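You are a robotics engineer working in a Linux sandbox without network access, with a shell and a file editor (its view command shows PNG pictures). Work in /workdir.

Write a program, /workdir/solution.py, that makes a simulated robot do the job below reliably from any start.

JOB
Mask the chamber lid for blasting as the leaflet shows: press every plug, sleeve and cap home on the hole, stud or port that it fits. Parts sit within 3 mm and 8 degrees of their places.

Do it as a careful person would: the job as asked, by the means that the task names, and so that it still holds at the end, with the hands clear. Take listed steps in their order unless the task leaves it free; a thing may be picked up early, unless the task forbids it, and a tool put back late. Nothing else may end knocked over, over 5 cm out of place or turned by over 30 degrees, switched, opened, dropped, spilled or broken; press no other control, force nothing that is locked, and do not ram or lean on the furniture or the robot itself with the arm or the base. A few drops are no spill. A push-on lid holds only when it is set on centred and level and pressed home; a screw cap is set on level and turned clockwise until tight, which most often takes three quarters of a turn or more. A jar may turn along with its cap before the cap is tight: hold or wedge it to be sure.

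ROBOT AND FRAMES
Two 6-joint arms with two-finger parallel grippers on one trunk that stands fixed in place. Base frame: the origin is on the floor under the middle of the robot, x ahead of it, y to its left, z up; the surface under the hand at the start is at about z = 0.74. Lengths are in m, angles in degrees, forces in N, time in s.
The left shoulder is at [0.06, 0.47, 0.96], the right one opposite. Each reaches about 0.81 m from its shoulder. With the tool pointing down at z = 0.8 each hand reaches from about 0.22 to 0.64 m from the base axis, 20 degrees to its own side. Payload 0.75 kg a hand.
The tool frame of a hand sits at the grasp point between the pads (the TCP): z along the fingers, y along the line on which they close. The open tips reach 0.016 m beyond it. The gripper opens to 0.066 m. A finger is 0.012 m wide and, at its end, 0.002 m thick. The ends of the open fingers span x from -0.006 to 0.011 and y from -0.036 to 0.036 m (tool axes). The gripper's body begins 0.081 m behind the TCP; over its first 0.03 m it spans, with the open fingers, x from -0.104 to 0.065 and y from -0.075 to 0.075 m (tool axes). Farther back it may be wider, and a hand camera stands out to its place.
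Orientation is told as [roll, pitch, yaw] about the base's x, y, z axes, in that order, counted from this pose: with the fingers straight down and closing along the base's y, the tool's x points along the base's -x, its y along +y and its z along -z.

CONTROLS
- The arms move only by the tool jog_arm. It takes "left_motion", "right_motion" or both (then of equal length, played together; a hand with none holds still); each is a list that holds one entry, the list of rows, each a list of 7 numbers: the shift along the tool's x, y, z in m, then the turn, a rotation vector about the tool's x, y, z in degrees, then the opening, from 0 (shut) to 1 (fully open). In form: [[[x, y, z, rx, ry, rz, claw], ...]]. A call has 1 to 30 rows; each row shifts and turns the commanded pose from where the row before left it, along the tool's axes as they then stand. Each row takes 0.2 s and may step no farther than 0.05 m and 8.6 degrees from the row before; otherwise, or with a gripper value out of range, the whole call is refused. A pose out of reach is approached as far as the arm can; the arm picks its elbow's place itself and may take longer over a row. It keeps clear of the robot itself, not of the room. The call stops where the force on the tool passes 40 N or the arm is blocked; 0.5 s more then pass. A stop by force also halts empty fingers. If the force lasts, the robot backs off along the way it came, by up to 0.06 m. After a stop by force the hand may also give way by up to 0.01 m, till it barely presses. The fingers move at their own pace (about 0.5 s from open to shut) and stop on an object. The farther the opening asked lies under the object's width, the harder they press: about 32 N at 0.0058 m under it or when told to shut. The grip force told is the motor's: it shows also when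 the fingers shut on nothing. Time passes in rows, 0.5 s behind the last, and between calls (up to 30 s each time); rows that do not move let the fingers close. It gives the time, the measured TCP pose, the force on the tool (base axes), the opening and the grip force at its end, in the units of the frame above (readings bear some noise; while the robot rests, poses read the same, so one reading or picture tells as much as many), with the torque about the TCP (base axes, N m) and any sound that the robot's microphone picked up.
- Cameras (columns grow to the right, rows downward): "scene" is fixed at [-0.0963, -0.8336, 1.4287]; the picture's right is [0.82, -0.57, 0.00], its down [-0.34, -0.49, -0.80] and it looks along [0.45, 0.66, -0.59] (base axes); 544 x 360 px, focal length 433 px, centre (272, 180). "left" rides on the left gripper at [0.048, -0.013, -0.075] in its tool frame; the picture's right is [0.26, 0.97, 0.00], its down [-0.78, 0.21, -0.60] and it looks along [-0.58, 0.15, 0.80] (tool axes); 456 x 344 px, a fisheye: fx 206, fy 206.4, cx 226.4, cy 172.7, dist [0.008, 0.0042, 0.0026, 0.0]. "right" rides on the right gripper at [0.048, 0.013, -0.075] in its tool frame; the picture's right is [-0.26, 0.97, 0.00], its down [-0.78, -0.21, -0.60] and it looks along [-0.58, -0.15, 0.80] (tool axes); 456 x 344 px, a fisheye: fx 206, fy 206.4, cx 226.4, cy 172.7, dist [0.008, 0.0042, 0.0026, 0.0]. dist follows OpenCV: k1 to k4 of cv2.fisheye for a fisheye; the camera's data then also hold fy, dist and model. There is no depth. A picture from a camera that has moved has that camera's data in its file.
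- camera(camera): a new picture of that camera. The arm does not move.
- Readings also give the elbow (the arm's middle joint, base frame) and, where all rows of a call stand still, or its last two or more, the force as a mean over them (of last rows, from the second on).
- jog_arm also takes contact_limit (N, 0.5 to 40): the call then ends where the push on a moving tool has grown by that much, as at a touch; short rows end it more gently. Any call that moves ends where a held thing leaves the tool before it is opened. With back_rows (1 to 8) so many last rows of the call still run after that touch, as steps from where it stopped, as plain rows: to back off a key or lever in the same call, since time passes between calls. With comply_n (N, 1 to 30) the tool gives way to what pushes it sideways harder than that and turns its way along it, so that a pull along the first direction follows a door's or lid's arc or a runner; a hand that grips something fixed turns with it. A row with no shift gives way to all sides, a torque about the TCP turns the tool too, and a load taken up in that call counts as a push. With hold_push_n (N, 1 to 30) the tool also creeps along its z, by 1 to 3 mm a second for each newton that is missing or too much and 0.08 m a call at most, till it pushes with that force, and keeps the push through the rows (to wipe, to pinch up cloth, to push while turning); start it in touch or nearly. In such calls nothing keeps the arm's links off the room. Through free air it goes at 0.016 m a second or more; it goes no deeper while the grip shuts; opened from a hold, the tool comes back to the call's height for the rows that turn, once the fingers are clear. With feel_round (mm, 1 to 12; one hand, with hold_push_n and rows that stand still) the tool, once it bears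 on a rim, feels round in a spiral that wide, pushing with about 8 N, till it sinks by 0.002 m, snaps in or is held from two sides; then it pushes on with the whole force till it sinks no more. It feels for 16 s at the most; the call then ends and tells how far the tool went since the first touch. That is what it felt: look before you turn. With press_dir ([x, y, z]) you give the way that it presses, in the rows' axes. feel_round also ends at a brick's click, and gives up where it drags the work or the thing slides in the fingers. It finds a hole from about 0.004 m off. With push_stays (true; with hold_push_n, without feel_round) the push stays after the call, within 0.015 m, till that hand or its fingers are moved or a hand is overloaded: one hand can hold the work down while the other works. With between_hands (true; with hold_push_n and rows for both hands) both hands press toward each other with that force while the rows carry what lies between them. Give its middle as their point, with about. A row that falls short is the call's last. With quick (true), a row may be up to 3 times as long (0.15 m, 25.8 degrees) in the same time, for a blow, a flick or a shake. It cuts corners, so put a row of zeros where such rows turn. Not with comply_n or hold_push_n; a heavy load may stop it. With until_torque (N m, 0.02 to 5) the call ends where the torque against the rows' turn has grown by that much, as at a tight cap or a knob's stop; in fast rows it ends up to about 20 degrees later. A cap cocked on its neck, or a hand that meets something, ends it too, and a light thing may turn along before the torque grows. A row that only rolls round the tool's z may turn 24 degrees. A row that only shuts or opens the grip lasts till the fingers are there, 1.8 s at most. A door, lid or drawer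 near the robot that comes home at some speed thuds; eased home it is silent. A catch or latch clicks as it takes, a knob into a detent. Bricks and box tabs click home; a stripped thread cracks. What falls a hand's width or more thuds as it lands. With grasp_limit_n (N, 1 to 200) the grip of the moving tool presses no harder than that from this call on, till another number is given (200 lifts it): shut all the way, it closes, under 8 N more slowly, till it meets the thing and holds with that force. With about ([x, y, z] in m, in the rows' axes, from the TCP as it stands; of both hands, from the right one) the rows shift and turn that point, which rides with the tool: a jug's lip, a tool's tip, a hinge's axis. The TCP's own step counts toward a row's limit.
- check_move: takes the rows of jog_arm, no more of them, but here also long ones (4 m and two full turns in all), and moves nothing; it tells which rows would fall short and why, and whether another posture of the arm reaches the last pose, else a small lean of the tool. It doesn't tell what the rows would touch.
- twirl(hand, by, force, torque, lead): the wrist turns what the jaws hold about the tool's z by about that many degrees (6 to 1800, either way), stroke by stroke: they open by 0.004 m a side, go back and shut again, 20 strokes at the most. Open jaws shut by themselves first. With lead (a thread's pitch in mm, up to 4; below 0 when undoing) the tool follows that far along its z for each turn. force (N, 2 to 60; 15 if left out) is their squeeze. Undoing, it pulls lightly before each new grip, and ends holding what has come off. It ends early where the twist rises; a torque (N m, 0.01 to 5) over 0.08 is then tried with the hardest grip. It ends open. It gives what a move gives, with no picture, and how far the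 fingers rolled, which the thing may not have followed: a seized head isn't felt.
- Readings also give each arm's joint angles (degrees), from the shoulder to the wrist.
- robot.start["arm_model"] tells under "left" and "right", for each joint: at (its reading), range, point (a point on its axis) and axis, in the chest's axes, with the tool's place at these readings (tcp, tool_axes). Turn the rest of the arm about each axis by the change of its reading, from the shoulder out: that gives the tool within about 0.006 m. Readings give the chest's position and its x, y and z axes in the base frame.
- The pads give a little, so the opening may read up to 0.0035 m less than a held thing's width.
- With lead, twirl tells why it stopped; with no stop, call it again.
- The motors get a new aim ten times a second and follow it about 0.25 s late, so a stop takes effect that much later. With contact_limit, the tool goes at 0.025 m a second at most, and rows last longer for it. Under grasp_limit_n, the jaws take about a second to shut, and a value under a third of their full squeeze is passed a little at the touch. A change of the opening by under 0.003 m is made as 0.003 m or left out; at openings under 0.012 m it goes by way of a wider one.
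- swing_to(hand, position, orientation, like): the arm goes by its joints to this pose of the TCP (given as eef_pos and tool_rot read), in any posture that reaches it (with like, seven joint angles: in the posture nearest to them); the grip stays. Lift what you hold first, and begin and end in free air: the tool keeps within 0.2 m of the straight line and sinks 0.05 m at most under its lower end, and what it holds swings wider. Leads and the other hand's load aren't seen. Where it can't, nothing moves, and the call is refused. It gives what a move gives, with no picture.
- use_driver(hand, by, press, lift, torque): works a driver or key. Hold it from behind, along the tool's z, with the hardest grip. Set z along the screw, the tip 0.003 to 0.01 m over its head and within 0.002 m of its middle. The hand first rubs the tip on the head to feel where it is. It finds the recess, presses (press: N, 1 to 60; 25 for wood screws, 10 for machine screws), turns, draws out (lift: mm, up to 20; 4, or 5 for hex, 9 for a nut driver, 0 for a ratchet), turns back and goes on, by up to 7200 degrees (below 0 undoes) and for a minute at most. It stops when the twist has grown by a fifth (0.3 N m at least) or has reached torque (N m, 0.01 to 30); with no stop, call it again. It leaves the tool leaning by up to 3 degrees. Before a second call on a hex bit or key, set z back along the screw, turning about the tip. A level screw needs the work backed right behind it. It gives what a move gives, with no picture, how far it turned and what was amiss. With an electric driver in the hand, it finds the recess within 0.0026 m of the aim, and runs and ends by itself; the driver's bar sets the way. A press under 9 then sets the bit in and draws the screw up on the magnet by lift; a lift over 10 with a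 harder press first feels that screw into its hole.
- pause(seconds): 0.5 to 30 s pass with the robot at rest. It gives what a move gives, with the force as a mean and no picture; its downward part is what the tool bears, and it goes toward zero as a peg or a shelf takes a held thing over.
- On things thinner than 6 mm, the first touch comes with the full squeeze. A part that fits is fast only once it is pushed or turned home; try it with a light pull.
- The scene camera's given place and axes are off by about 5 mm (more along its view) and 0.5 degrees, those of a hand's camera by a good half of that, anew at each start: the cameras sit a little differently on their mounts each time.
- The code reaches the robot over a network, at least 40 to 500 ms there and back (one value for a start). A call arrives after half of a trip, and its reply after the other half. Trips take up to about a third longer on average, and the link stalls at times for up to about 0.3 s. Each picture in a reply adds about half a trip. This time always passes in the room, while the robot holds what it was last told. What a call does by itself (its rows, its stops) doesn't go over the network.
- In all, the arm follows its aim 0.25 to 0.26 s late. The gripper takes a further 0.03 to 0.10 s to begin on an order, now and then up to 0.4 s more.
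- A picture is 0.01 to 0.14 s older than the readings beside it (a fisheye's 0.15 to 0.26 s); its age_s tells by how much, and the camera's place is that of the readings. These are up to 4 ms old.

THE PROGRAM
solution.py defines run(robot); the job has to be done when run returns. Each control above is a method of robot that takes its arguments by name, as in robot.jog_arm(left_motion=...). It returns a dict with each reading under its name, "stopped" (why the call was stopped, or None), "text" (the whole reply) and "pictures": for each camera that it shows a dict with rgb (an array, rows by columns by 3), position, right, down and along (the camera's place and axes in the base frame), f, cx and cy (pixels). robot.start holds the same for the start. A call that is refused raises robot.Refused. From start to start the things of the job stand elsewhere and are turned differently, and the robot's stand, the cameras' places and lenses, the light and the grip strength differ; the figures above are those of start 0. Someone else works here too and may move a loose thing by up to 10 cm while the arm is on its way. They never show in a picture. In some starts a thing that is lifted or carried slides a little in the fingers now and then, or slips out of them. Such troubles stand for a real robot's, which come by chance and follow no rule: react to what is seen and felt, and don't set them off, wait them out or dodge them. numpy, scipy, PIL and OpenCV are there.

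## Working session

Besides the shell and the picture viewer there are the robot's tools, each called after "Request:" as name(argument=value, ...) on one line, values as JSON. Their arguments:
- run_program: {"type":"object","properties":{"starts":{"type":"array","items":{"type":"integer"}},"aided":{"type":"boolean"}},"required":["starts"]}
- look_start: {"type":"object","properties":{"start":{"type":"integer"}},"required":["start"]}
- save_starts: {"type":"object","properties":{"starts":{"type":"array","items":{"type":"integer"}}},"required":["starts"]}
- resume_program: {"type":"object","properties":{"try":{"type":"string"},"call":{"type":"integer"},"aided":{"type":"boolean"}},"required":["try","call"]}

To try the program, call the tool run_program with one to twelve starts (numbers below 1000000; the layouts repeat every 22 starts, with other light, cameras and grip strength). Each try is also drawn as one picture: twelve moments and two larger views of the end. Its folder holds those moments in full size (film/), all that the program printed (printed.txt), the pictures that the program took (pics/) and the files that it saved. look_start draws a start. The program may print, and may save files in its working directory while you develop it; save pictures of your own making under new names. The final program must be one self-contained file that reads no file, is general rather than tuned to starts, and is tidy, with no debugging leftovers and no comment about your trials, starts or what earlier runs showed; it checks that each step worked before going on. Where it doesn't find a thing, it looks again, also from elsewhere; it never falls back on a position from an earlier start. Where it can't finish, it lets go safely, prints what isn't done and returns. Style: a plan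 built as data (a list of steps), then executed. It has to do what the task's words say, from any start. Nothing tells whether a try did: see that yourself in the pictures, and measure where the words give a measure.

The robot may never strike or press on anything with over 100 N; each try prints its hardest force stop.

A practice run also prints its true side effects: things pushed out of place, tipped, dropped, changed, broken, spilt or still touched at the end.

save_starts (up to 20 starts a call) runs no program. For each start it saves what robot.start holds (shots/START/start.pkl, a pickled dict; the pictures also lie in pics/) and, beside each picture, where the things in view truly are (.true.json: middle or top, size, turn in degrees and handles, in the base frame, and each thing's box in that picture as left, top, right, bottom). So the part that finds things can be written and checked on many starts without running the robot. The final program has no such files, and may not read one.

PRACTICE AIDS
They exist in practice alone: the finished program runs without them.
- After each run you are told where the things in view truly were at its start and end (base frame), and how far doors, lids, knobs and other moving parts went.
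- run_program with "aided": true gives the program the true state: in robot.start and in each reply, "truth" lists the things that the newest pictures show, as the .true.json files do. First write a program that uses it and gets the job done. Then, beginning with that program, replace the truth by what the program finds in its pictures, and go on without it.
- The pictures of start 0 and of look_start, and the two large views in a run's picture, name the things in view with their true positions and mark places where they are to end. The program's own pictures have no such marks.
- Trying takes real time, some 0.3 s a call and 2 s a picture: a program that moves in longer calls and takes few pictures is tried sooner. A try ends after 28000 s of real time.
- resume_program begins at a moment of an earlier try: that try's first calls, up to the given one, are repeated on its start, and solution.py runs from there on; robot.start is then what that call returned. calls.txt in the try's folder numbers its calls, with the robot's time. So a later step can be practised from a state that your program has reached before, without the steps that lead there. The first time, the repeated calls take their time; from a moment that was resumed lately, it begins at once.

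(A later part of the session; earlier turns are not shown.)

```bash
cd /workdir && ls && cat mk.sh && wc -l src/*.py exjob.py && cat exjob.py
```

```text
an4.py
an5.py
dev.py
e1.py
e2.py
e3.py
e4.py
ex2.py
ex3.py
ex4.py
ex5.py
ex6.py
ex7.py
ex8.py
ex9.py
exbase.py
exjob.py
mk.sh
mkres.py
old
pics
runs
shots
solution.py
src
start0
sub.py
t1.py
t10.py
t11.py
t12.py
t13.py
t14.py
t15.py
t16.py
t17.py
t18.py
t19.py
t2.py
t20.py
t21.py
t22.py
t23.py
t24.py
t25.py
t26.py
t27.py
t28.py
t29.py
t3.py
t30.py
t31.py
t32.py
t33.py
t34.py
t35.py
t36.py
t37.py
t38.py
t39.py
t4.py
t40.py
t5.py
t6.py
t7.py
t8.py
t9.py
tmp
tools.py
#!/bin/sh
cd /workdir; cat src/*.py exjob.py $1 > solution.py; python -c "import ast;ast.parse(open('solution.py').read())" && python -m pyflakes solution.py 2>/dev/null; wc -l solution.py
   144 src/10_geometry.py
   173 src/20_picture.py
   220 src/25_parts.py
   168 src/30_lid.py
   137 src/38_space.py
   255 src/40_arm.py
   233 src/45_world.py
   242 src/50_planner.py
   191 src/60_survey.py
   341 src/70_hands.py
   162 src/80_job.py
    87 exjob.py
  2353 total

import pickle, time, traceback
SAID=[]; STATE={}
def say(*a): SAID.append(' '.join(str(x) for x in a))
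def r1(x,s=MM): return np.round(np.asarray(x)/s,1).tolist()
class Late(BaseException): pass
LIMIT=2600
class Rec:
    def __init__(s,robot):
        s.robot=robot; s.start=robot.start; s.Refused=robot.Refused; s.log=[]; s.last=robot.start; s.arms={}; s.tag=''
    def __getattr__(s,name):
        def call(**k):
            if s.last['clock']>LIMIT: raise Late()
            try: r=getattr(s.robot,name)(**k)
            except s.Refused as e: say('   REFUSED',name,str(e)[:150]); raise
            if name=='camera':
                c=k['camera']; pic=dict(r['pictures'][c]); pic['rgb']=cv2.imencode('.png',pic['rgb'])[1]
                s.log.append(dict(kind='cam',h=c,tag=s.tag,pic=pic,r={a:b for a,b in s.last.items() if a not in('pictures','truth','text','arm_model')},q={h:a.q.copy() for h,a in s.arms.items()},x=next(iter(s.arms.values())).calibration.x.copy() if s.arms else None))
            else:
                s.last=r; h=k.get('hand') or ('left' if 'left_motion' in k else 'right')
                s.log.append(dict(kind=name,h=h,tag=s.tag,k=k,aim=s.arms[h].aim.copy() if s.arms else None,r={a:b for a,b in r.items() if a not in('pictures','truth')}))
                if r['stopped']: say('   STOPPED',len(s.log),s.tag,r['stopped'])
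                if 'out of reach' in r['text']: say('   REACH',len(s.log),s.tag,[l for l in r['text'].split('\n') if 'out of reach' in l][0][:140])
                for l in r['text'].split('\n'):
                    if 'heard' in l and l.strip()!='heard: snap': say('   HEARD',len(s.log),s.tag,l)
            return r
        return call
def wrap(owner,name,after=None,before=None,tag=True):
    f=owner[name] if isinstance(owner,dict) else getattr(owner,name)
    def g(*a,**k):
        rb=STATE['rb']; old=rb.tag
        if tag: rb.tag=name
        pre=before(*a,**k) if before else None
        try: r=f(*a,**k)
        finally: rb.tag=old
        if after: after(r,pre,*a,**k)
        return r
    owner.__setitem__(name,g) if isinstance(owner,dict) else setattr(owner,name,g)
def N(): return len(STATE['rb'].log)
def lidxy(p): return r1(apply(inverse(STATE['job'].world.lid),p)[:2])
def snap(tag):
    w=STATE['job'].world; STATE.setdefault('worlds',[]).append(dict(n=N(),tag=tag,x=w.calibration.x.copy(),leaflet=w.leaflet,wall=w.wall,bars=list(w.bars),mat=w.mat,filled=[s.filled for s in w.seats],parts=[(p.kind.name,p.pose,p.distance) for p in w.parts],extra=[(p.hollow,p.hole and w.seats.index(p.hole)) for p in w.parts]))
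def hopdesc(h):
    T=h.pose@h.grip; return '%s b%d l%d w%d>%s'%(h.side[0],round(np.arctan2(-h.grip[0,2],-h.grip[2,2])/DEG),np.arccos(-T[2,2])/DEG,h.opening/MM,'bench' if not h.target.seat else 'seat' if h.target.seat.kind is h.target.kind else 'hole')
def instrument():
    G=globals()
    def trouble(s,m): Exception.__init__(s,m); say('  !! TROUBLE',N(),STATE['rb'].tag,m)
    Trouble.__init__=trouble
    def init(r,pre,job,robot): STATE['job']=job; robot.arms=job.arms
    wrap(Lookout,'__init__',init)
    wrap(Job,'survey',lambda r,p,j:(snap('survey'),say('survey',N(),[sum(p.kind is k for p in j.world.parts) for k in KINDS],len(j.world.bars),len(j.world.wall),len(j.world.mat))))
    wrap(Job,'mask',lambda r,p,j,n:None,lambda j,n:say('==',n,N(),'t',STATE['rb'].last['clock']))
    wrap(Job,'best_route',lambda r,p,j,s:(snap('route'),say(' route',N(),lidxy(r[0].middle),'%.1f'%r[2],[hopdesc(h) for h in r[1]],'%.0fs'%(time.process_time()-p))),lambda j,s:time.process_time())
    wrap(Job,'fetch',None,lambda j,p:(snap('fetch'),say(' fetch',N(),p.kind.colour,lidxy(p.middle))))
    wrap(G,'rough_grip',lambda r,p,*a:say('  rough %.1f'%r[0],r[1],r[2] is not None and 'lean %d slope %d open %d'%(np.arccos(-r[2][2,2])/DEG,np.arcsin(r[2][2,1])/DEG,r[3]/MM)))
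    wrap(G,'fit_part',lambda r,p,*a,**k:STATE.setdefault('shares',[]).append(round(float(r[1]),2)),tag=False)
    wrap(Job,'refit',lambda r,p,j,part,pics:say('  refit',N(),max(STATE['shares'][-2:]),r1(part.middle-p),round(rotvec(r[:3,:3])[2]/DEG)),lambda j,part,pics:part.middle,tag=False)
    wrap(Job,'take',lambda r,p,*a:say('  took',N(),r1(r.opening)))
    def fh(r,p,pic,kind,tool,held):
        tip=kind.points[:,2].min()*EZ; STATE['rb'].log[-1]['held']=(kind.name,held,r[0]); say('  held',N(),'%.2f'%r[1],'tip',r1(apply(r[0],tip)-apply(held,tip)),'turn',r1(np.cross(held[:3,2],r[0][:3,2]),DEG))
    wrap(G,'fit_held',fh,tag=False)
    wrap(G,'bore_darkness',lambda r,p,*a:r is not None and say('  bore',N(),round(r,2)),tag=False)
    def st(arm):
        home=STATE['home']; k=arm.load.part.kind; tip=k.points[:,2].min()*EZ; E=inverse(home)@arm.pose@arm.load.held
        return '%s tilt %.0f F %s'%(r1(apply(E,tip)-tip),angle_between(E[:3,2],EZ)/DEG,np.round(np.array(arm.reply[arm.side+'_ft_force'])@home[:3,:3]).astype(int).tolist())
    def lined(r,p,j,arm,station):
        STATE['home']=r; say('  lined',N(),st(arm),'lean %d'%(np.arccos(-arm.pose[2,2])/DEG),'lid',r1(r[:3,3]-station.pose[:3,3]))
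    wrap(Job,'line_up',lined)
    wrap(Job,'enter',lambda r,p,j,arm,home:say('  enter',N(),r,st(arm)))
    wrap(Job,'press',lambda r,p,j,arm,*a:say('  press',N(),'SNAP' if r else 'NO SNAP',st(arm) if arm.load else 'top %s F %s'%(r1(apply(inverse(a[1])@arm.pose,a[0])),np.round(np.array(arm.reply[arm.side+'_ft_force'])@a[1][:3,:3]).astype(int).tolist())))
    wrap(Arm,'bear',lambda r,p,arm,pt,f,rad=0,*a:say('    bear',N(),round(np.linalg.norm(f)),rad/MM,st(arm) if arm.load else '%s %s'%(r1(apply(arm.pose,pt)-p),np.round(arm.reply[arm.side+'_ft_force']).astype(int).tolist())),lambda arm,pt,*a:apply(arm.pose,pt),tag=False)
    for n in('put_down','put_aside','review','search','check_ends','recover','gather','thumb','draw_out','rake'): wrap(Job,n,None,lambda *a,n=n,**k:say('  '+n,N()))
    wrap(Job,'awkward',lambda r,p,j:say('  awkward',r and (r.kind.colour,lidxy(r.middle))))
    wrap(G,'best_rake',lambda r,p,*a:say('  best_rake %.1f'%r[0],r[1],r[1] and r1((r[2][-1]-r[2][0])[:3,3])))
    wrap(Arm,'drag',lambda r,p,arm,*a:say('   drag',N(),p,'>',r1((arm.pose-a[0][-1])[:3,3]),arm.force),lambda arm,*a:(r1((arm.pose-a[0][0])[:3,3]),arm.force))
    wrap(Job,'review',lambda r,p,j,pl:(snap('review'),say('   now',[len(j.world.loose(k)) for k in KINDS])))
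    for n in('measure_load','let_go','insert'): wrap(Job,n)
    if 'more' in G: more()
real_run=run
def run(robot):
    rb=STATE['rb']=Rec(robot); np.set_printoptions(linewidth=200,suppress=True); instrument()
    try: real_run(rb)
    except Late: say('LATE')
    except BaseException: say(traceback.format_exc()); raise
    finally:
        if 'job' in STATE: say('END',N(),'t',rb.last['clock'],'cpu %.0f'%time.process_time(),'unfilled',[s.name for s in STATE['job'].world.seats if not s.filled]); snap('end')
        pickle.dump(rb.log,open('log.pkl','wb')); pickle.dump(STATE.get('worlds'),open('worlds.pkl','wb')); open('say.txt','w').write('\n'.join(SAID)+'\n')
```

```bash
cd /workdir && cat src/10_geometry.py src/20_picture.py src/25_parts.py
```

```text
"""Masks the chamber lid: plugs, sleeves and caps are found, turned upright and pressed home."""
import functools
import itertools
from dataclasses import dataclass, replace

import cv2
import numpy as np
from scipy.sparse.csgraph import dijkstra
from scipy.spatial.transform import Rotation

MM = 0.001
DEG = np.pi / 180
EX, EY, EZ = np.eye(3)


# ---------------------------------------------------------------- rigid geometry

def unit(v):
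    v = np.asarray(v, float)
    return v / (np.linalg.norm(v, axis=-1, keepdims=True) + 1e-12)


def rot(vector):
    """Rotation matrix of a rotation vector."""
    return cv2.Rodrigues(np.asarray(vector, float))[0]


def rotvec(matrix):
    return Rotation.from_matrix(matrix).as_rotvec()


def frame(rotation=None, position=None):
    T = np.eye(4)
    if rotation is not None:
        T[:3, :3] = rotation
    if position is not None:
        T[:3, 3] = position
    return T


def spun(axis, angles):
    """Frames turned about an axis, one for each angle."""
    cross = np.zeros((4, 4))
    cross[:3, :3] = np.cross(np.eye(3), axis)
    angles = np.asarray(angles, float)[..., None, None]
    return np.eye(4) + np.sin(angles) * cross + (1 - np.cos(angles)) * (cross @ cross)


def inverse(T):
    return np.linalg.inv(T)


def apply(T, points):
    return np.asarray(points, float) @ T[:3, :3].T + T[:3, 3]


def shifted(T, offset):
    moved = np.array(T)
    moved[..., :3, 3] += offset
    return moved


def twist(x):
    """Frame of six numbers: a rotation vector and a shift."""
    return frame(rot(x[:3]), x[3:6])


def untwist(T):
    return np.r_[rotvec(T[:3, :3]), T[:3, 3]]


def angle_between(a, b):
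    return float(np.arccos(np.clip(unit(a) @ unit(b), -1, 1)))


def turn_onto(a, b):
    """The least rotation that takes direction a to direction b."""
    return rot(unit(np.cross(a, b)) * angle_between(a, b))


def heading(angle):
    return np.array([np.cos(angle), np.sin(angle), 0.0])


def circle(radius, count, z=0.0):
    a = np.arange(count) * 2 * np.pi / count
    return np.stack([radius * np.cos(a), radius * np.sin(a), np.full(count, z)], 1)


# ---------------------------------------------------------------- arm kinematics
# Joints: waist, shoulder, elbow, forearm roll, wrist pitch, wrist roll, all in the right arm's sense.

SIDES = ("left", "right")
TOOL_DOWN = frame(np.diag([-1.0, 1.0, -1.0]))
SHOULDER = {"left": np.array([0.06, 0.47, 0.96]), "right": np.array([0.06, -0.47, 0.96])}
JOINT_SENSE = {"left": np.array([-1, 1, 1, -1, 1, -1]), "right": np.ones(6)}
JOINT_AXES = np.array([EZ, EY, EY, EZ, EY, EZ])
UPPER_ARM, FOREARM, HAND_LENGTH = np.array([0.05955, 0.0, 0.3]), 0.3, 0.1998
LINKS = [frame(None, link) for link in (0, UPPER_ARM, 0, FOREARM * EZ, 0, HAND_LENGTH * EZ)]


def chain(side, q):
    """The frame at the end of each link, from the shoulder to the tool."""
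    frames = [frame(None, SHOULDER[side])]
    for k, (axis, link) in enumerate(zip(JOINT_AXES, LINKS)):
        frames.append(frames[-1] @ spun(axis, q[..., k]) @ link)
    return frames


def forward(side, q):
    return chain(side, q)[-1]


def jacobian(side, q, point=(0, 0, 0)):
    """Rows: the shift of a point given in the tool's frame, then the tool's turn, for each joint's turn."""
    frames = np.array(chain(side, q))
    axes = np.einsum("kij,kj->ki", frames[:-1, :3, :3], JOINT_AXES)
    return np.vstack([np.cross(axes, apply(frames[-1], point) - frames[:-1, :3, 3]).T, axes.T])


def joints_for(side, T):
    """Elbow-up joint angles for tool frames; NaN where one is out of reach."""
    x, y, z = np.moveaxis(T[..., :3, 3] - HAND_LENGTH * T[..., :3, 2] - SHOULDER[side], -1, 0)
    upper, crank = np.linalg.norm(UPPER_ARM), np.arctan2(UPPER_ARM[0], UPPER_ARM[2])
    cosine = (x * x + y * y + z * z - upper ** 2 - FOREARM ** 2) / (2 * upper * FOREARM)
    bend = np.arccos(np.where(abs(cosine) < 1, cosine, np.nan))
    waist = np.arctan2(y, x)
    lift = np.arctan2(np.hypot(x, y), z) - np.arctan2(FOREARM * np.sin(bend), upper + FOREARM * cosine)
    M = spun(EY, -lift - bend) @ spun(EZ, -waist) @ T
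    return np.stack([waist, lift - crank, bend + crank, np.arctan2(M[..., 1, 2], M[..., 0, 2]),
                     np.arccos(np.clip(M[..., 2, 2], -1, 1)), np.arctan2(M[..., 2, 1], -M[..., 2, 0])], -1)


def gravity_torque(side, q):
    """Roughly what each joint carries of the arm's own weight (N m)."""
    frames = np.array(chain(side, q))
    axes, points = np.einsum("kij,kj->ki", frames[:-1, :3, :3], JOINT_AXES), frames[:, :3, 3]
    masses = ((0.4 * points[1] + 0.6 * points[2], 0.8, 2), ((points[2] + points[4]) / 2, 0.7, 3),
              (apply(frames[-1], -0.11 * EZ), 0.9, 6))
    torque = np.zeros(6)
    for centre, mass, carriers in masses:
        moments = np.cross(centre - points[:carriers], -9.8 * mass * EZ)
        torque[:carriers] += (axes[:carriers] * moments).sum(1)
    return torque


# ---------------------------------------------------------------- pictures

CAMERA_MOUNT = {
    "left": frame(Rotation.from_matrix([[0.2556, -0.7757, -0.5771], [0.9668, 0.2049, 0.1528],
                                        [0.0, -0.597, 0.8023]]).as_matrix(), [0.048, -0.0125, -0.075]),
    "right": frame(Rotation.from_matrix([[-0.2556, -0.7757, -0.5771], [0.9668, -0.2049, -0.1528],
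                                         [0.0, -0.597, 0.8023]]).as_matrix(), [0.048, 0.0125, -0.075]),
}
FISHEYE_RIM = 222
GAMMA = 2.2
BENCH_Z = 0.74


class Picture:
    """A picture with its lens. `pose` is the camera's frame as best known, `doubt` how far it may be turned."""

    def __init__(self, data, doubt=0.5 * DEG):
        self.doubt, self.taken = doubt, None
        self.rgb = np.ascontiguousarray(data["rgb"])
        axes = np.array([data["right"], data["down"], data["along"]]).T
        self.pose = frame(Rotation.from_matrix(axes).as_matrix(), data["position"])
        self.focal = np.array([data["f"], data.get("fy", data["f"])])
        self.centre = np.array([data["cx"], data["cy"]]) - 0.5
        self.dist = data["dist"] if data.get("model") == "fisheye" else None
        self.smooth = cv2.GaussianBlur(self.rgb.astype(np.float32), (0, 0), 0.6)
        self.scores = {}
        self.hidden = np.zeros(self.rgb.shape[:2], np.uint8)
        if self.dist is not None:
            rows, columns = np.indices(self.hidden.shape)
            self.hidden[np.hypot(columns - self.centre[0], rows - self.centre[1]) > FISHEYE_RIM] = 1

    def _stretch(self, angle):
        k, square = self.dist, angle * angle
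        return 1 + square * (k[0] + square * (k[1] + square * (k[2] + square * k[3])))

    def pixel(self, points):
        """Pixels of points in the camera's frame."""
        if self.dist is None:
            return points[..., :2] / np.maximum(points[..., 2:], 1e-6) * self.focal + self.centre
        radius = np.hypot(points[..., 0], points[..., 1]) + 1e-12
        angle = np.arctan2(radius, points[..., 2])
        return points[..., :2] * (angle * self._stretch(angle) / radius)[..., None] * self.focal + self.centre

    def project(self, points):
        """Pixels of points in the base frame."""
        return self.pixel(apply(inverse(self.pose), points))

    def ray(self, pixels):
        """Directions, in the base frame, in which these pixels look."""
        flat = (np.asarray(pixels, float) - self.centre) / self.focal
        radius = np.linalg.norm(flat, axis=-1, keepdims=True) + 1e-12
        angle = np.arctan(radius)
        if self.dist is not None:
            for _ in range(8):
                angle = radius / self._stretch(angle)
        return np.concatenate([flat * np.sin(angle) / radius, np.cos(angle)], -1) @ self.pose[:3, :3].T

    def on_level(self, pixels, z):
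        """Where these pixels' rays meet the height z."""
        rays = self.ray(pixels)
        return self.pose[:3, 3] + rays * (z - self.pose[2, 3]) / np.minimum(rays[..., 2:], -1e-3)

    def shows(self, pixels):
        """Whether these pixels lie in the picture and clear of the hand."""
        height, width = self.hidden.shape
        u, v = np.moveaxis(np.round(np.clip(pixels, -1, 9999)).astype(int), -1, 0)
        inside = (u >= 3) & (u < width - 3) & (v >= 3) & (v < height - 3)
        return inside & (self.hidden[np.clip(v, 0, height - 1), np.clip(u, 0, width - 1)] == 0)

    def hide(self, bodies):
        """Marks what lies behind these convex bodies as hidden."""
        for points in bodies:
            hull = cv2.convexHull(np.round(self.project(points)).astype(np.int32))
            cv2.fillConvexPoly(self.hidden, hull, 1)
            cv2.polylines(self.hidden, [hull], True, 1, 2)

    def screen(self, space, middle, radius):
        """Marks as hidden what the solids of a space hide of a ball."""
        distance, eye = self.range_to(middle), self.pose[:3, 3]
        pixels = np.argwhere(self.hidden == 0)[:, ::-1]
        pixels = pixels[abs(pixels - self.project(middle)).max(1) < 1.5 * self.focal[0] * radius / distance]
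        u, v = pixels[space.blocks(eye, eye + (distance - radius / 2) * self.ray(pixels))].T
        self.hidden[v, u] = 1

    def range_to(self, points):
        return np.linalg.norm(points - self.pose[:3, 3], axis=-1)

    def sample(self, image, pixels):
        pixels = pixels.astype(np.float32)
        return cv2.remap(image, pixels[..., 0], pixels[..., 1], cv2.INTER_LINEAR)

    def score(self, colour):
        if colour not in self.scores:
            self.scores[colour] = colour_score(self.smooth, colour).astype(np.float32)
        return self.scores[colour]

    def sharp(self):
        return self.rgb.astype(np.float32)

    def paleness(self):
        """Near 1 on white and grey, near -1 on the blue mat; and where that can be told."""
        rgb = self.smooth
        top, bottom = rgb.max(2), rgb.min(2)
        blue = np.clip(((rgb[..., 2] - rgb[..., 0]) / (rgb[..., 2] + 10) - 0.12) / 0.15, 0, 1)
        lit = (1 - np.clip((85 - top) / 25, 0, 1) * (1 - blue)) * (top > 35)
        grey = np.clip((bottom / (top + 1) - 0.55) / 0.15, 0, 1)
        return ((1 - blue) * grey - blue).astype(np.float32), lit.astype(np.float32)


def mosaic(pictures, grid):
    """The paleness at these points, from the pictures that show them best; 0 where none does."""
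    total, weights = 0, 0.15 / 0.04 ** 2
    for picture in pictures:
        pixels = picture.project(grid)
        pale, lit = (picture.sample(image, pixels) for image in picture.paleness)
        weight = lit * picture.shows(pixels) / (0.002 + picture.range_to(grid) * picture.doubt) ** 2
        total, weights = total + weight * pale, weights + weight
    return (total / weights).astype(np.float32)


def spot(pictures, marks, middle, half, turns, cell=0.004):
    """Searches part of the bench for a pale thing; gives its frame on the bench and a score of up to 2.

    `marks` are rows (x, y, height, weight) in the thing's frame: pale where the weight is positive, else mat.
    """
    reach = int(np.hypot(*marks[:, :2].T).max() / cell) + 2
    axes = [m + cell * np.arange(-int(h / cell) - reach, int(h / cell) + reach + 1) for m, h in zip(middle, half)]
    grid = np.stack([*np.meshgrid(*axes, indexing="ij"), np.full((len(axes[0]), len(axes[1])), BENCH_Z)], -1)
    views = {height: mosaic(pictures, grid + height * EZ) for height in np.unique(marks[:, 2])}
    found = []
    for turn in turns:
        cells = np.round(apply(spun(EZ, turn), marks[:, :3])[:, :2] / cell).astype(int) + reach
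        score = 0
        for height, view in views.items():
            kernel, level = np.zeros((2 * reach + 1, 2 * reach + 1), np.float32), marks[:, 2] == height
            np.add.at(kernel, tuple(cells[level].T), marks[level, 3])
            score = score + cv2.matchTemplate(view, kernel, cv2.TM_CCORR)
        at = np.array(np.unravel_index(score.argmax(), score.shape))
        found.append((frame(rot(turn * EZ), grid[tuple(at + reach)]), float(score.max())))
    return max(found, key=lambda item: item[1])


def plate_marks(half, height, border):
    """Marks for a pale plate of this half size with mat all round it."""
    axes = [np.arange(-h - border, h + border, 0.002) + 0.001 for h in half]
    flat = np.stack(np.meshgrid(*axes), -1).reshape(-1, 2)
    gap = (abs(flat) - half).max(1)
    plate, round_it = gap < 0, gap > 0.003
    return np.c_[flat, np.full(len(flat), height), plate / plate.sum() - round_it / round_it.sum()]


def find_edges(picture, image, pixels, normals, reach, least):
    """Looks along each normal for the steepest fall of `image`; gives the offsets and which are sound."""
    steps = np.arange(-reach - 1.5, reach + 1.51, 0.5)
    line = (pixels[:, None] + steps[None, :, None] * normals[:, None]).astype(np.float32)
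    profile = cv2.remap(image, line[..., 0], line[..., 1], cv2.INTER_CUBIC)
    fall, steps = profile[:, :-4] - profile[:, 4:], steps[2:-2]
    best = 1 + (fall * np.exp(-0.5 * (steps / reach) ** 2))[:, 1:-1].argmax(1)
    before, peak, after = (fall[np.arange(len(best)), best + k] for k in (-1, 0, 1))
    offsets = steps[best] + 0.5 * np.clip(0.5 * (before - after) / np.minimum(before - 2 * peak + after, -1e-6), -1, 1)
    sound = (peak > least) & (peak >= before) & (peak >= after)
    return offsets, sound & picture.shows(pixels + offsets[:, None] * normals)


def edge_slopes(picture, T, points, normals):
    """How far each point's pixel moves along its normal for a small twist of the frame T (in the camera's)."""
    base = picture.pixel(apply(T, points))
    return np.stack([((picture.pixel(apply(T @ twist(1e-5 * e), points)) - base) * normals).sum(1) / 1e-5
                     for e in np.eye(6)], 1)


# ---------------------------------------------------------------- the parts
# A part's frame: z up as it sits on the lid, origin where the mouth of its seat then lies.

def turned(*rings):
    """Corner points of a convex body of revolution, given as (height, radius) in mm."""
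    return np.vstack([circle(radius * MM, 40, z * MM) for z, radius in rings])


def boxed(*layers):
    """Corner points of a convex stack of rectangles, given as (height, half x, half y) in mm."""
    return np.array([[sx * x, sy * y, z] for z, x, y in layers for sx in (1, -1) for sy in (1, -1)]) * MM


def plug(tip, stem, flange, head):
    return [turned((-11, tip), (-6, stem), (0, stem)), turned((0, flange), (2.8, flange)),
            turned((2.8, head), (18.2, head), (18.9, head - 0.7))]


def cup(radius, height):
    return [turned((0, radius), (height - 0.7, radius), (height, radius - 0.7))]


@dataclass(eq=False)
class Kind:
    """A kind of part. The pads take it at the height `hold`.

    `rests` are the turns (degrees about x and y) in which it can lie. It meets its seat `entry` above home,
    and stands there by itself once it is in by `bite`.
    """
    name: str
    colour: str
    pieces: list
    hold: float
    rests: tuple
    entry: float
    bite: float = 3.2 * MM
    round: bool = True

    def __post_init__(self):
        self.points = np.vstack(self.pieces)
        self.middle = (self.points.min(0) + self.points.max(0)) / 2
        self.half = self.points.max(0) - self.middle
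        self.tip, self.top = (self.middle + sense * self.half[2] * EZ for sense in (-1, 1))
        self.end_for_end = frame(rot(np.pi * EY), 2 * self.middle)

    @property
    def proud(self):
        """The same kind without the stem that a hole hides."""
        return replace(self, pieces=self.pieces[-2:])

    def resting(self, rest, yaw, place):
        """The part's frame as it lies in this way with its middle over a place on a level top."""
        T = spun(EZ, yaw) @ spun(EX, rest[0] * DEG) @ spun(EY, rest[1] * DEG)
        return shifted(T, place - np.r_[apply(T, self.middle)[:2], apply(T, self.points)[:, 2].min()])


SMALL_PLUG = Kind("small plug", "green", plug(1.75, 3.0, 7.5, 6.0), 11 * MM, ((0, 95.5), (0, 180)), 11 * MM)
LARGE_PLUG = Kind("large plug", "blue", plug(3.75, 5.05, 9.5, 8.0), 11 * MM, ((0, 95.5), (0, 180)), 11 * MM)
SLEEVE = Kind("sleeve", "white", cup(7.1, 26.1), 17 * MM, ((0, 90), (0, 0)), 22 * MM)
SLOT_PLUG = Kind("slot plug", "orange", [boxed((-9.2, 4.9, 16.9), (-7, 5.6, 18), (0, 5.6, 18)),
                                         boxed((0, 9.6, 21.8), (2.8, 9.6, 21.8)),
                                         boxed((2.8, 5.2, 12.9), (16.7, 5.2, 12.9))],
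                 1.4 * MM, ((0, 106), (0, 59), (0, 0), (0, 180), (65, 0), (123, 0)), 9 * MM, 1 * MM, round=False)
WIDE_CAP = Kind("wide cap", "red", cup(23.5, 14), 7 * MM, ((0, 0), (0, 90)), 7.5 * MM)
NARROW_CAP = Kind("narrow cap", "yellow", cup(18.5, 14), 7 * MM, ((0, 0), (0, 90)), 7.5 * MM)
CAPS = (WIDE_CAP, NARROW_CAP)
KINDS = (SMALL_PLUG, LARGE_PLUG, SLEEVE, SLOT_PLUG, *CAPS)


def hull_edges(flat):
    """Indices of a convex hull's corners in their order, and the outward normals of the edges from them."""
    order = cv2.convexHull(flat.astype(np.float32), returnPoints=False).ravel()
    along = np.roll(flat[order], -1, 0) - flat[order]
    return order, unit(along[:, ::-1] * [1, -1])


def outline(pieces, T, spacing=1.0 * MM):
    """Points of the silhouette of convex pieces whose frame in the camera's is T, and the way out at each."""
    aimed = frame(turn_onto(T[:3, 3], EZ)) @ T

    def flatten(points):
        seen = apply(aimed, points)
        return seen[:, :2] / seen[:, 2:] * aimed[2, 3]

    hulls = [(piece, flat, *hull_edges(flat)) for piece, flat in ((p, flatten(p)) for p in pieces)]
    points, ways = [], []
    for piece, flat, order, normals in hulls:
        loop = np.r_[order, order[0]]
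        length = np.r_[0, np.cumsum(np.linalg.norm(np.diff(flat[loop], axis=0), axis=1))]
        at = np.arange(spacing / 2, length[-1], spacing)
        own = np.stack([np.interp(at, length, piece[loop, k]) for k in range(3)], 1)
        edge, before, after = (np.searchsorted(length, (at + d) % length[-1]) - 1 for d in (0, -spacing, spacing))
        keep = (normals[before] * normals[after]).sum(1) > 0.5
        probe = flatten(own) + 0.5 * spacing * normals[edge]
        for other, other_flat, other_order, other_normals in hulls:
            if other is not piece:
                depth = ((probe[:, None] - other_flat[other_order]) * other_normals).sum(2).max(1)
                keep &= depth > 0.3 * spacing
        points.append(own[keep])
        ways.append(np.c_[normals[edge], np.zeros(len(at))][keep] @ aimed[:3, :3])
    return np.vstack(points), np.vstack(ways)


HUES = {"red": (-1, 0.13), "orange": (0.13, 0.6), "yellow": (0.6, 2)}


def hue_of(rgb):
    """From 0 for red to 1 for yellow."""
    return (rgb[..., 1] - rgb[..., 2]) / np.maximum(rgb[..., 0] - rgb[..., 2], 10)


def colour_score(rgb, colour):
    """From 0 to 1: how much these pixels have the colour of that kind of part."""
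    r, g, b = np.moveaxis(rgb, -1, 0)
    top = rgb.max(-1) + 12

    def ramp(value, low, high):
        return np.clip((value - low) / (high - low), 0, 1)

    if colour == "green":
        return ramp((g - np.maximum(r, b)) / top, 0.04, 0.3)
    if colour == "blue":
        depth = (b - g) / top
        mat = np.median(np.r_[depth[((b - r) / top > 0.25) & (depth < 0.32)], [0.2] * 500])
        return ramp(depth, mat + 0.08, mat + 0.25)
    if colour == "white":
        return ramp(rgb.min(-1) / top, 0.55, 0.75) * ramp(top, 70, 110)
    hue, (low, high) = hue_of(rgb), HUES[colour]
    glare = 0.5 * ramp(r, 225, 245)
    return ramp((r - b) / top, 0.1, 0.4) * ramp(hue, low - 0.1, low) * ramp(high + glare - hue, -0.2, -0.1)


def part_edges(picture, colour, pixels, normals, reach):
    """Offsets along the normals at which the part gives way to something else, and which are sound."""
    steps = np.arange(-reach - 2.5, reach + 2.51, 0.5)
    line = pixels[:, None] + steps[:, None] * normals[:, None]
    rgb = picture.sample(picture.smooth, line)
    own = np.maximum(picture.sample(picture.score(colour), line), 0.45 * np.clip((39 - rgb.max(2)) / 25, 0, 1))
    contrast = np.linalg.norm(rgb[:, 3:-6] - rgb[:, 6:-3], axis=2)
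    strength = np.sqrt(contrast) * np.maximum(own[:, :-9] + own[:, 1:-8] - own[:, 8:-1] - own[:, 9:], 0) / 2
    steps = steps[4:-5] + 0.25
    best = (strength * np.exp(-0.25 * (steps / reach) ** 2)).argmax(1)
    offsets, sound = steps[best], strength[np.arange(len(best)), best] > 1.4
    steps = np.arange(-1.5, 1.51, 0.25)
    for _ in range(2):
        line = pixels[:, None] + (offsets[:, None] + steps)[..., None] * normals[:, None]
        profile = picture.sample(picture.sharp, line) ** GAMMA
        inner, outer = profile[:, :2].mean(1), profile[:, -2:].mean(1)
        share = ((profile - outer[:, None]) * (inner - outer)[:, None]).sum(2)
        share /= ((inner - outer) ** 2).sum(1)[:, None] + 1e-9
        crossing = steps[0] + 0.25 * (np.clip(2 * share - 0.5, 0, 1).sum(1) - 0.5)
        offsets = offsets + crossing
    return offsets, sound & (abs(crossing) < 0.4) & picture.shows(pixels + offsets[:, None] * normals)


def spread_about(T, pivot, turns, shifts):
    """Covariance of a twist of T, given spreads (degrees, mm) about and along the axes of another frame."""
    D = inverse(T) @ pivot
    R, lever = D[:3, :3], np.cross(np.eye(3), D[:3, 3])
    A = np.block([[R, np.zeros((3, 3))], [lever @ R, R]]) * np.r_[np.array(turns) * DEG, np.array(shifts) * MM]
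    return A @ A.T


def fit_part(pictures, kind, guess, spread, reaches=(6, 4, 3, 2, 2)):
    """Fits a part's outline in pictures, starting from `guess`, whose covariance is `spread`.

    Gives the part's frame and the share of its visible outline that agrees.
    """
    prior, pose = np.linalg.inv(spread), guess
    for reach in reaches:
        slopes, misses, visible = [], [], 0
        for picture in pictures:
            T = inverse(picture.pose) @ pose
            points, ways = outline(kind.pieces, T)
            pixels = picture.pixel(apply(T, points))
            normals = unit(picture.pixel(apply(T, points + 1e-4 * ways)) - pixels)
            offsets, sound = part_edges(picture, kind.colour, pixels, normals, reach)
            clear = picture.shows(pixels)
            slopes.append(edge_slopes(picture, T, points, normals)[sound & clear])
            misses.append(offsets[sound & clear])
            visible += clear.sum()
        J, offsets = np.vstack(slopes), np.concatenate(misses)
        drift, step = untwist(inverse(guess) @ pose), np.zeros(6)
        for scale in (reach, reach / 2, reach / 4):
            weights = 1 / (1 + ((offsets - J @ step) / scale) ** 2) ** 2 / max(0.5, reach / 4) ** 2
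            step = np.linalg.solve(J.T @ (J * weights[:, None]) + prior, J.T @ (weights * offsets) - prior @ drift)
        pose = pose @ twist(step)
    return pose, (abs(offsets - J @ step) < 0.7).sum() / max(visible, 25 * len(pictures))


def bore_darkness(picture, end):
    """How much darker than the lip below it the middle of a sleeve's end is: near 0 if that end is closed.

    `end` lies in that face with z into the sleeve. Gives None where the picture does not show the face well.
    """
    eye = apply(inverse(end), picture.pose[:3, 3])
    up, across = np.mgrid[10:-15:-0.5, -2:2.1:0.5] * MM
    pixels = picture.project(apply(end @ spun(EZ, np.arctan2(eye[1], eye[0])), np.stack([up, across, 0 * up], -1)))
    if unit(eye)[2] > -0.25 or not picture.shows(pixels).all():
        return None
    red, _, blue = cv2.GaussianBlur(picture.sample(picture.sharp, pixels), (0, 0), 2).mean(1).T
    behind = min(red[-4:].sum() / (blue[-4:].sum() + 1), 0.6)
    white = np.maximum(red - behind * blue, 0)[:-8] / (1 - behind)
    return float(((white - np.minimum.accumulate(white)) / (white + 15)).max())


def lip_shadow(picture, kind, middle):
    """How much darker it is within the lip of a flat-lying cap than on it: near 0 if its closed side is up.

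    Gives None where the picture does not show the far side of the cap's face.
    """
    top, spokes = middle + kind.half[2] * EZ, circle(kind.half[0], 24)
    spokes = spokes[spokes @ (picture.pose[:3, 3] - top) < 0]
    pixels = picture.project(top + spokes[:, None] * np.linspace(0.96, 0.57, 16)[:, None])
    light = picture.sample(picture.smooth, pixels).sum(2)[picture.shows(pixels).all(1)]
    if len(light) < 5:
        return None
    return float(np.median((1 - light / (np.maximum.accumulate(light, 1) + 1)).max(1)))
```

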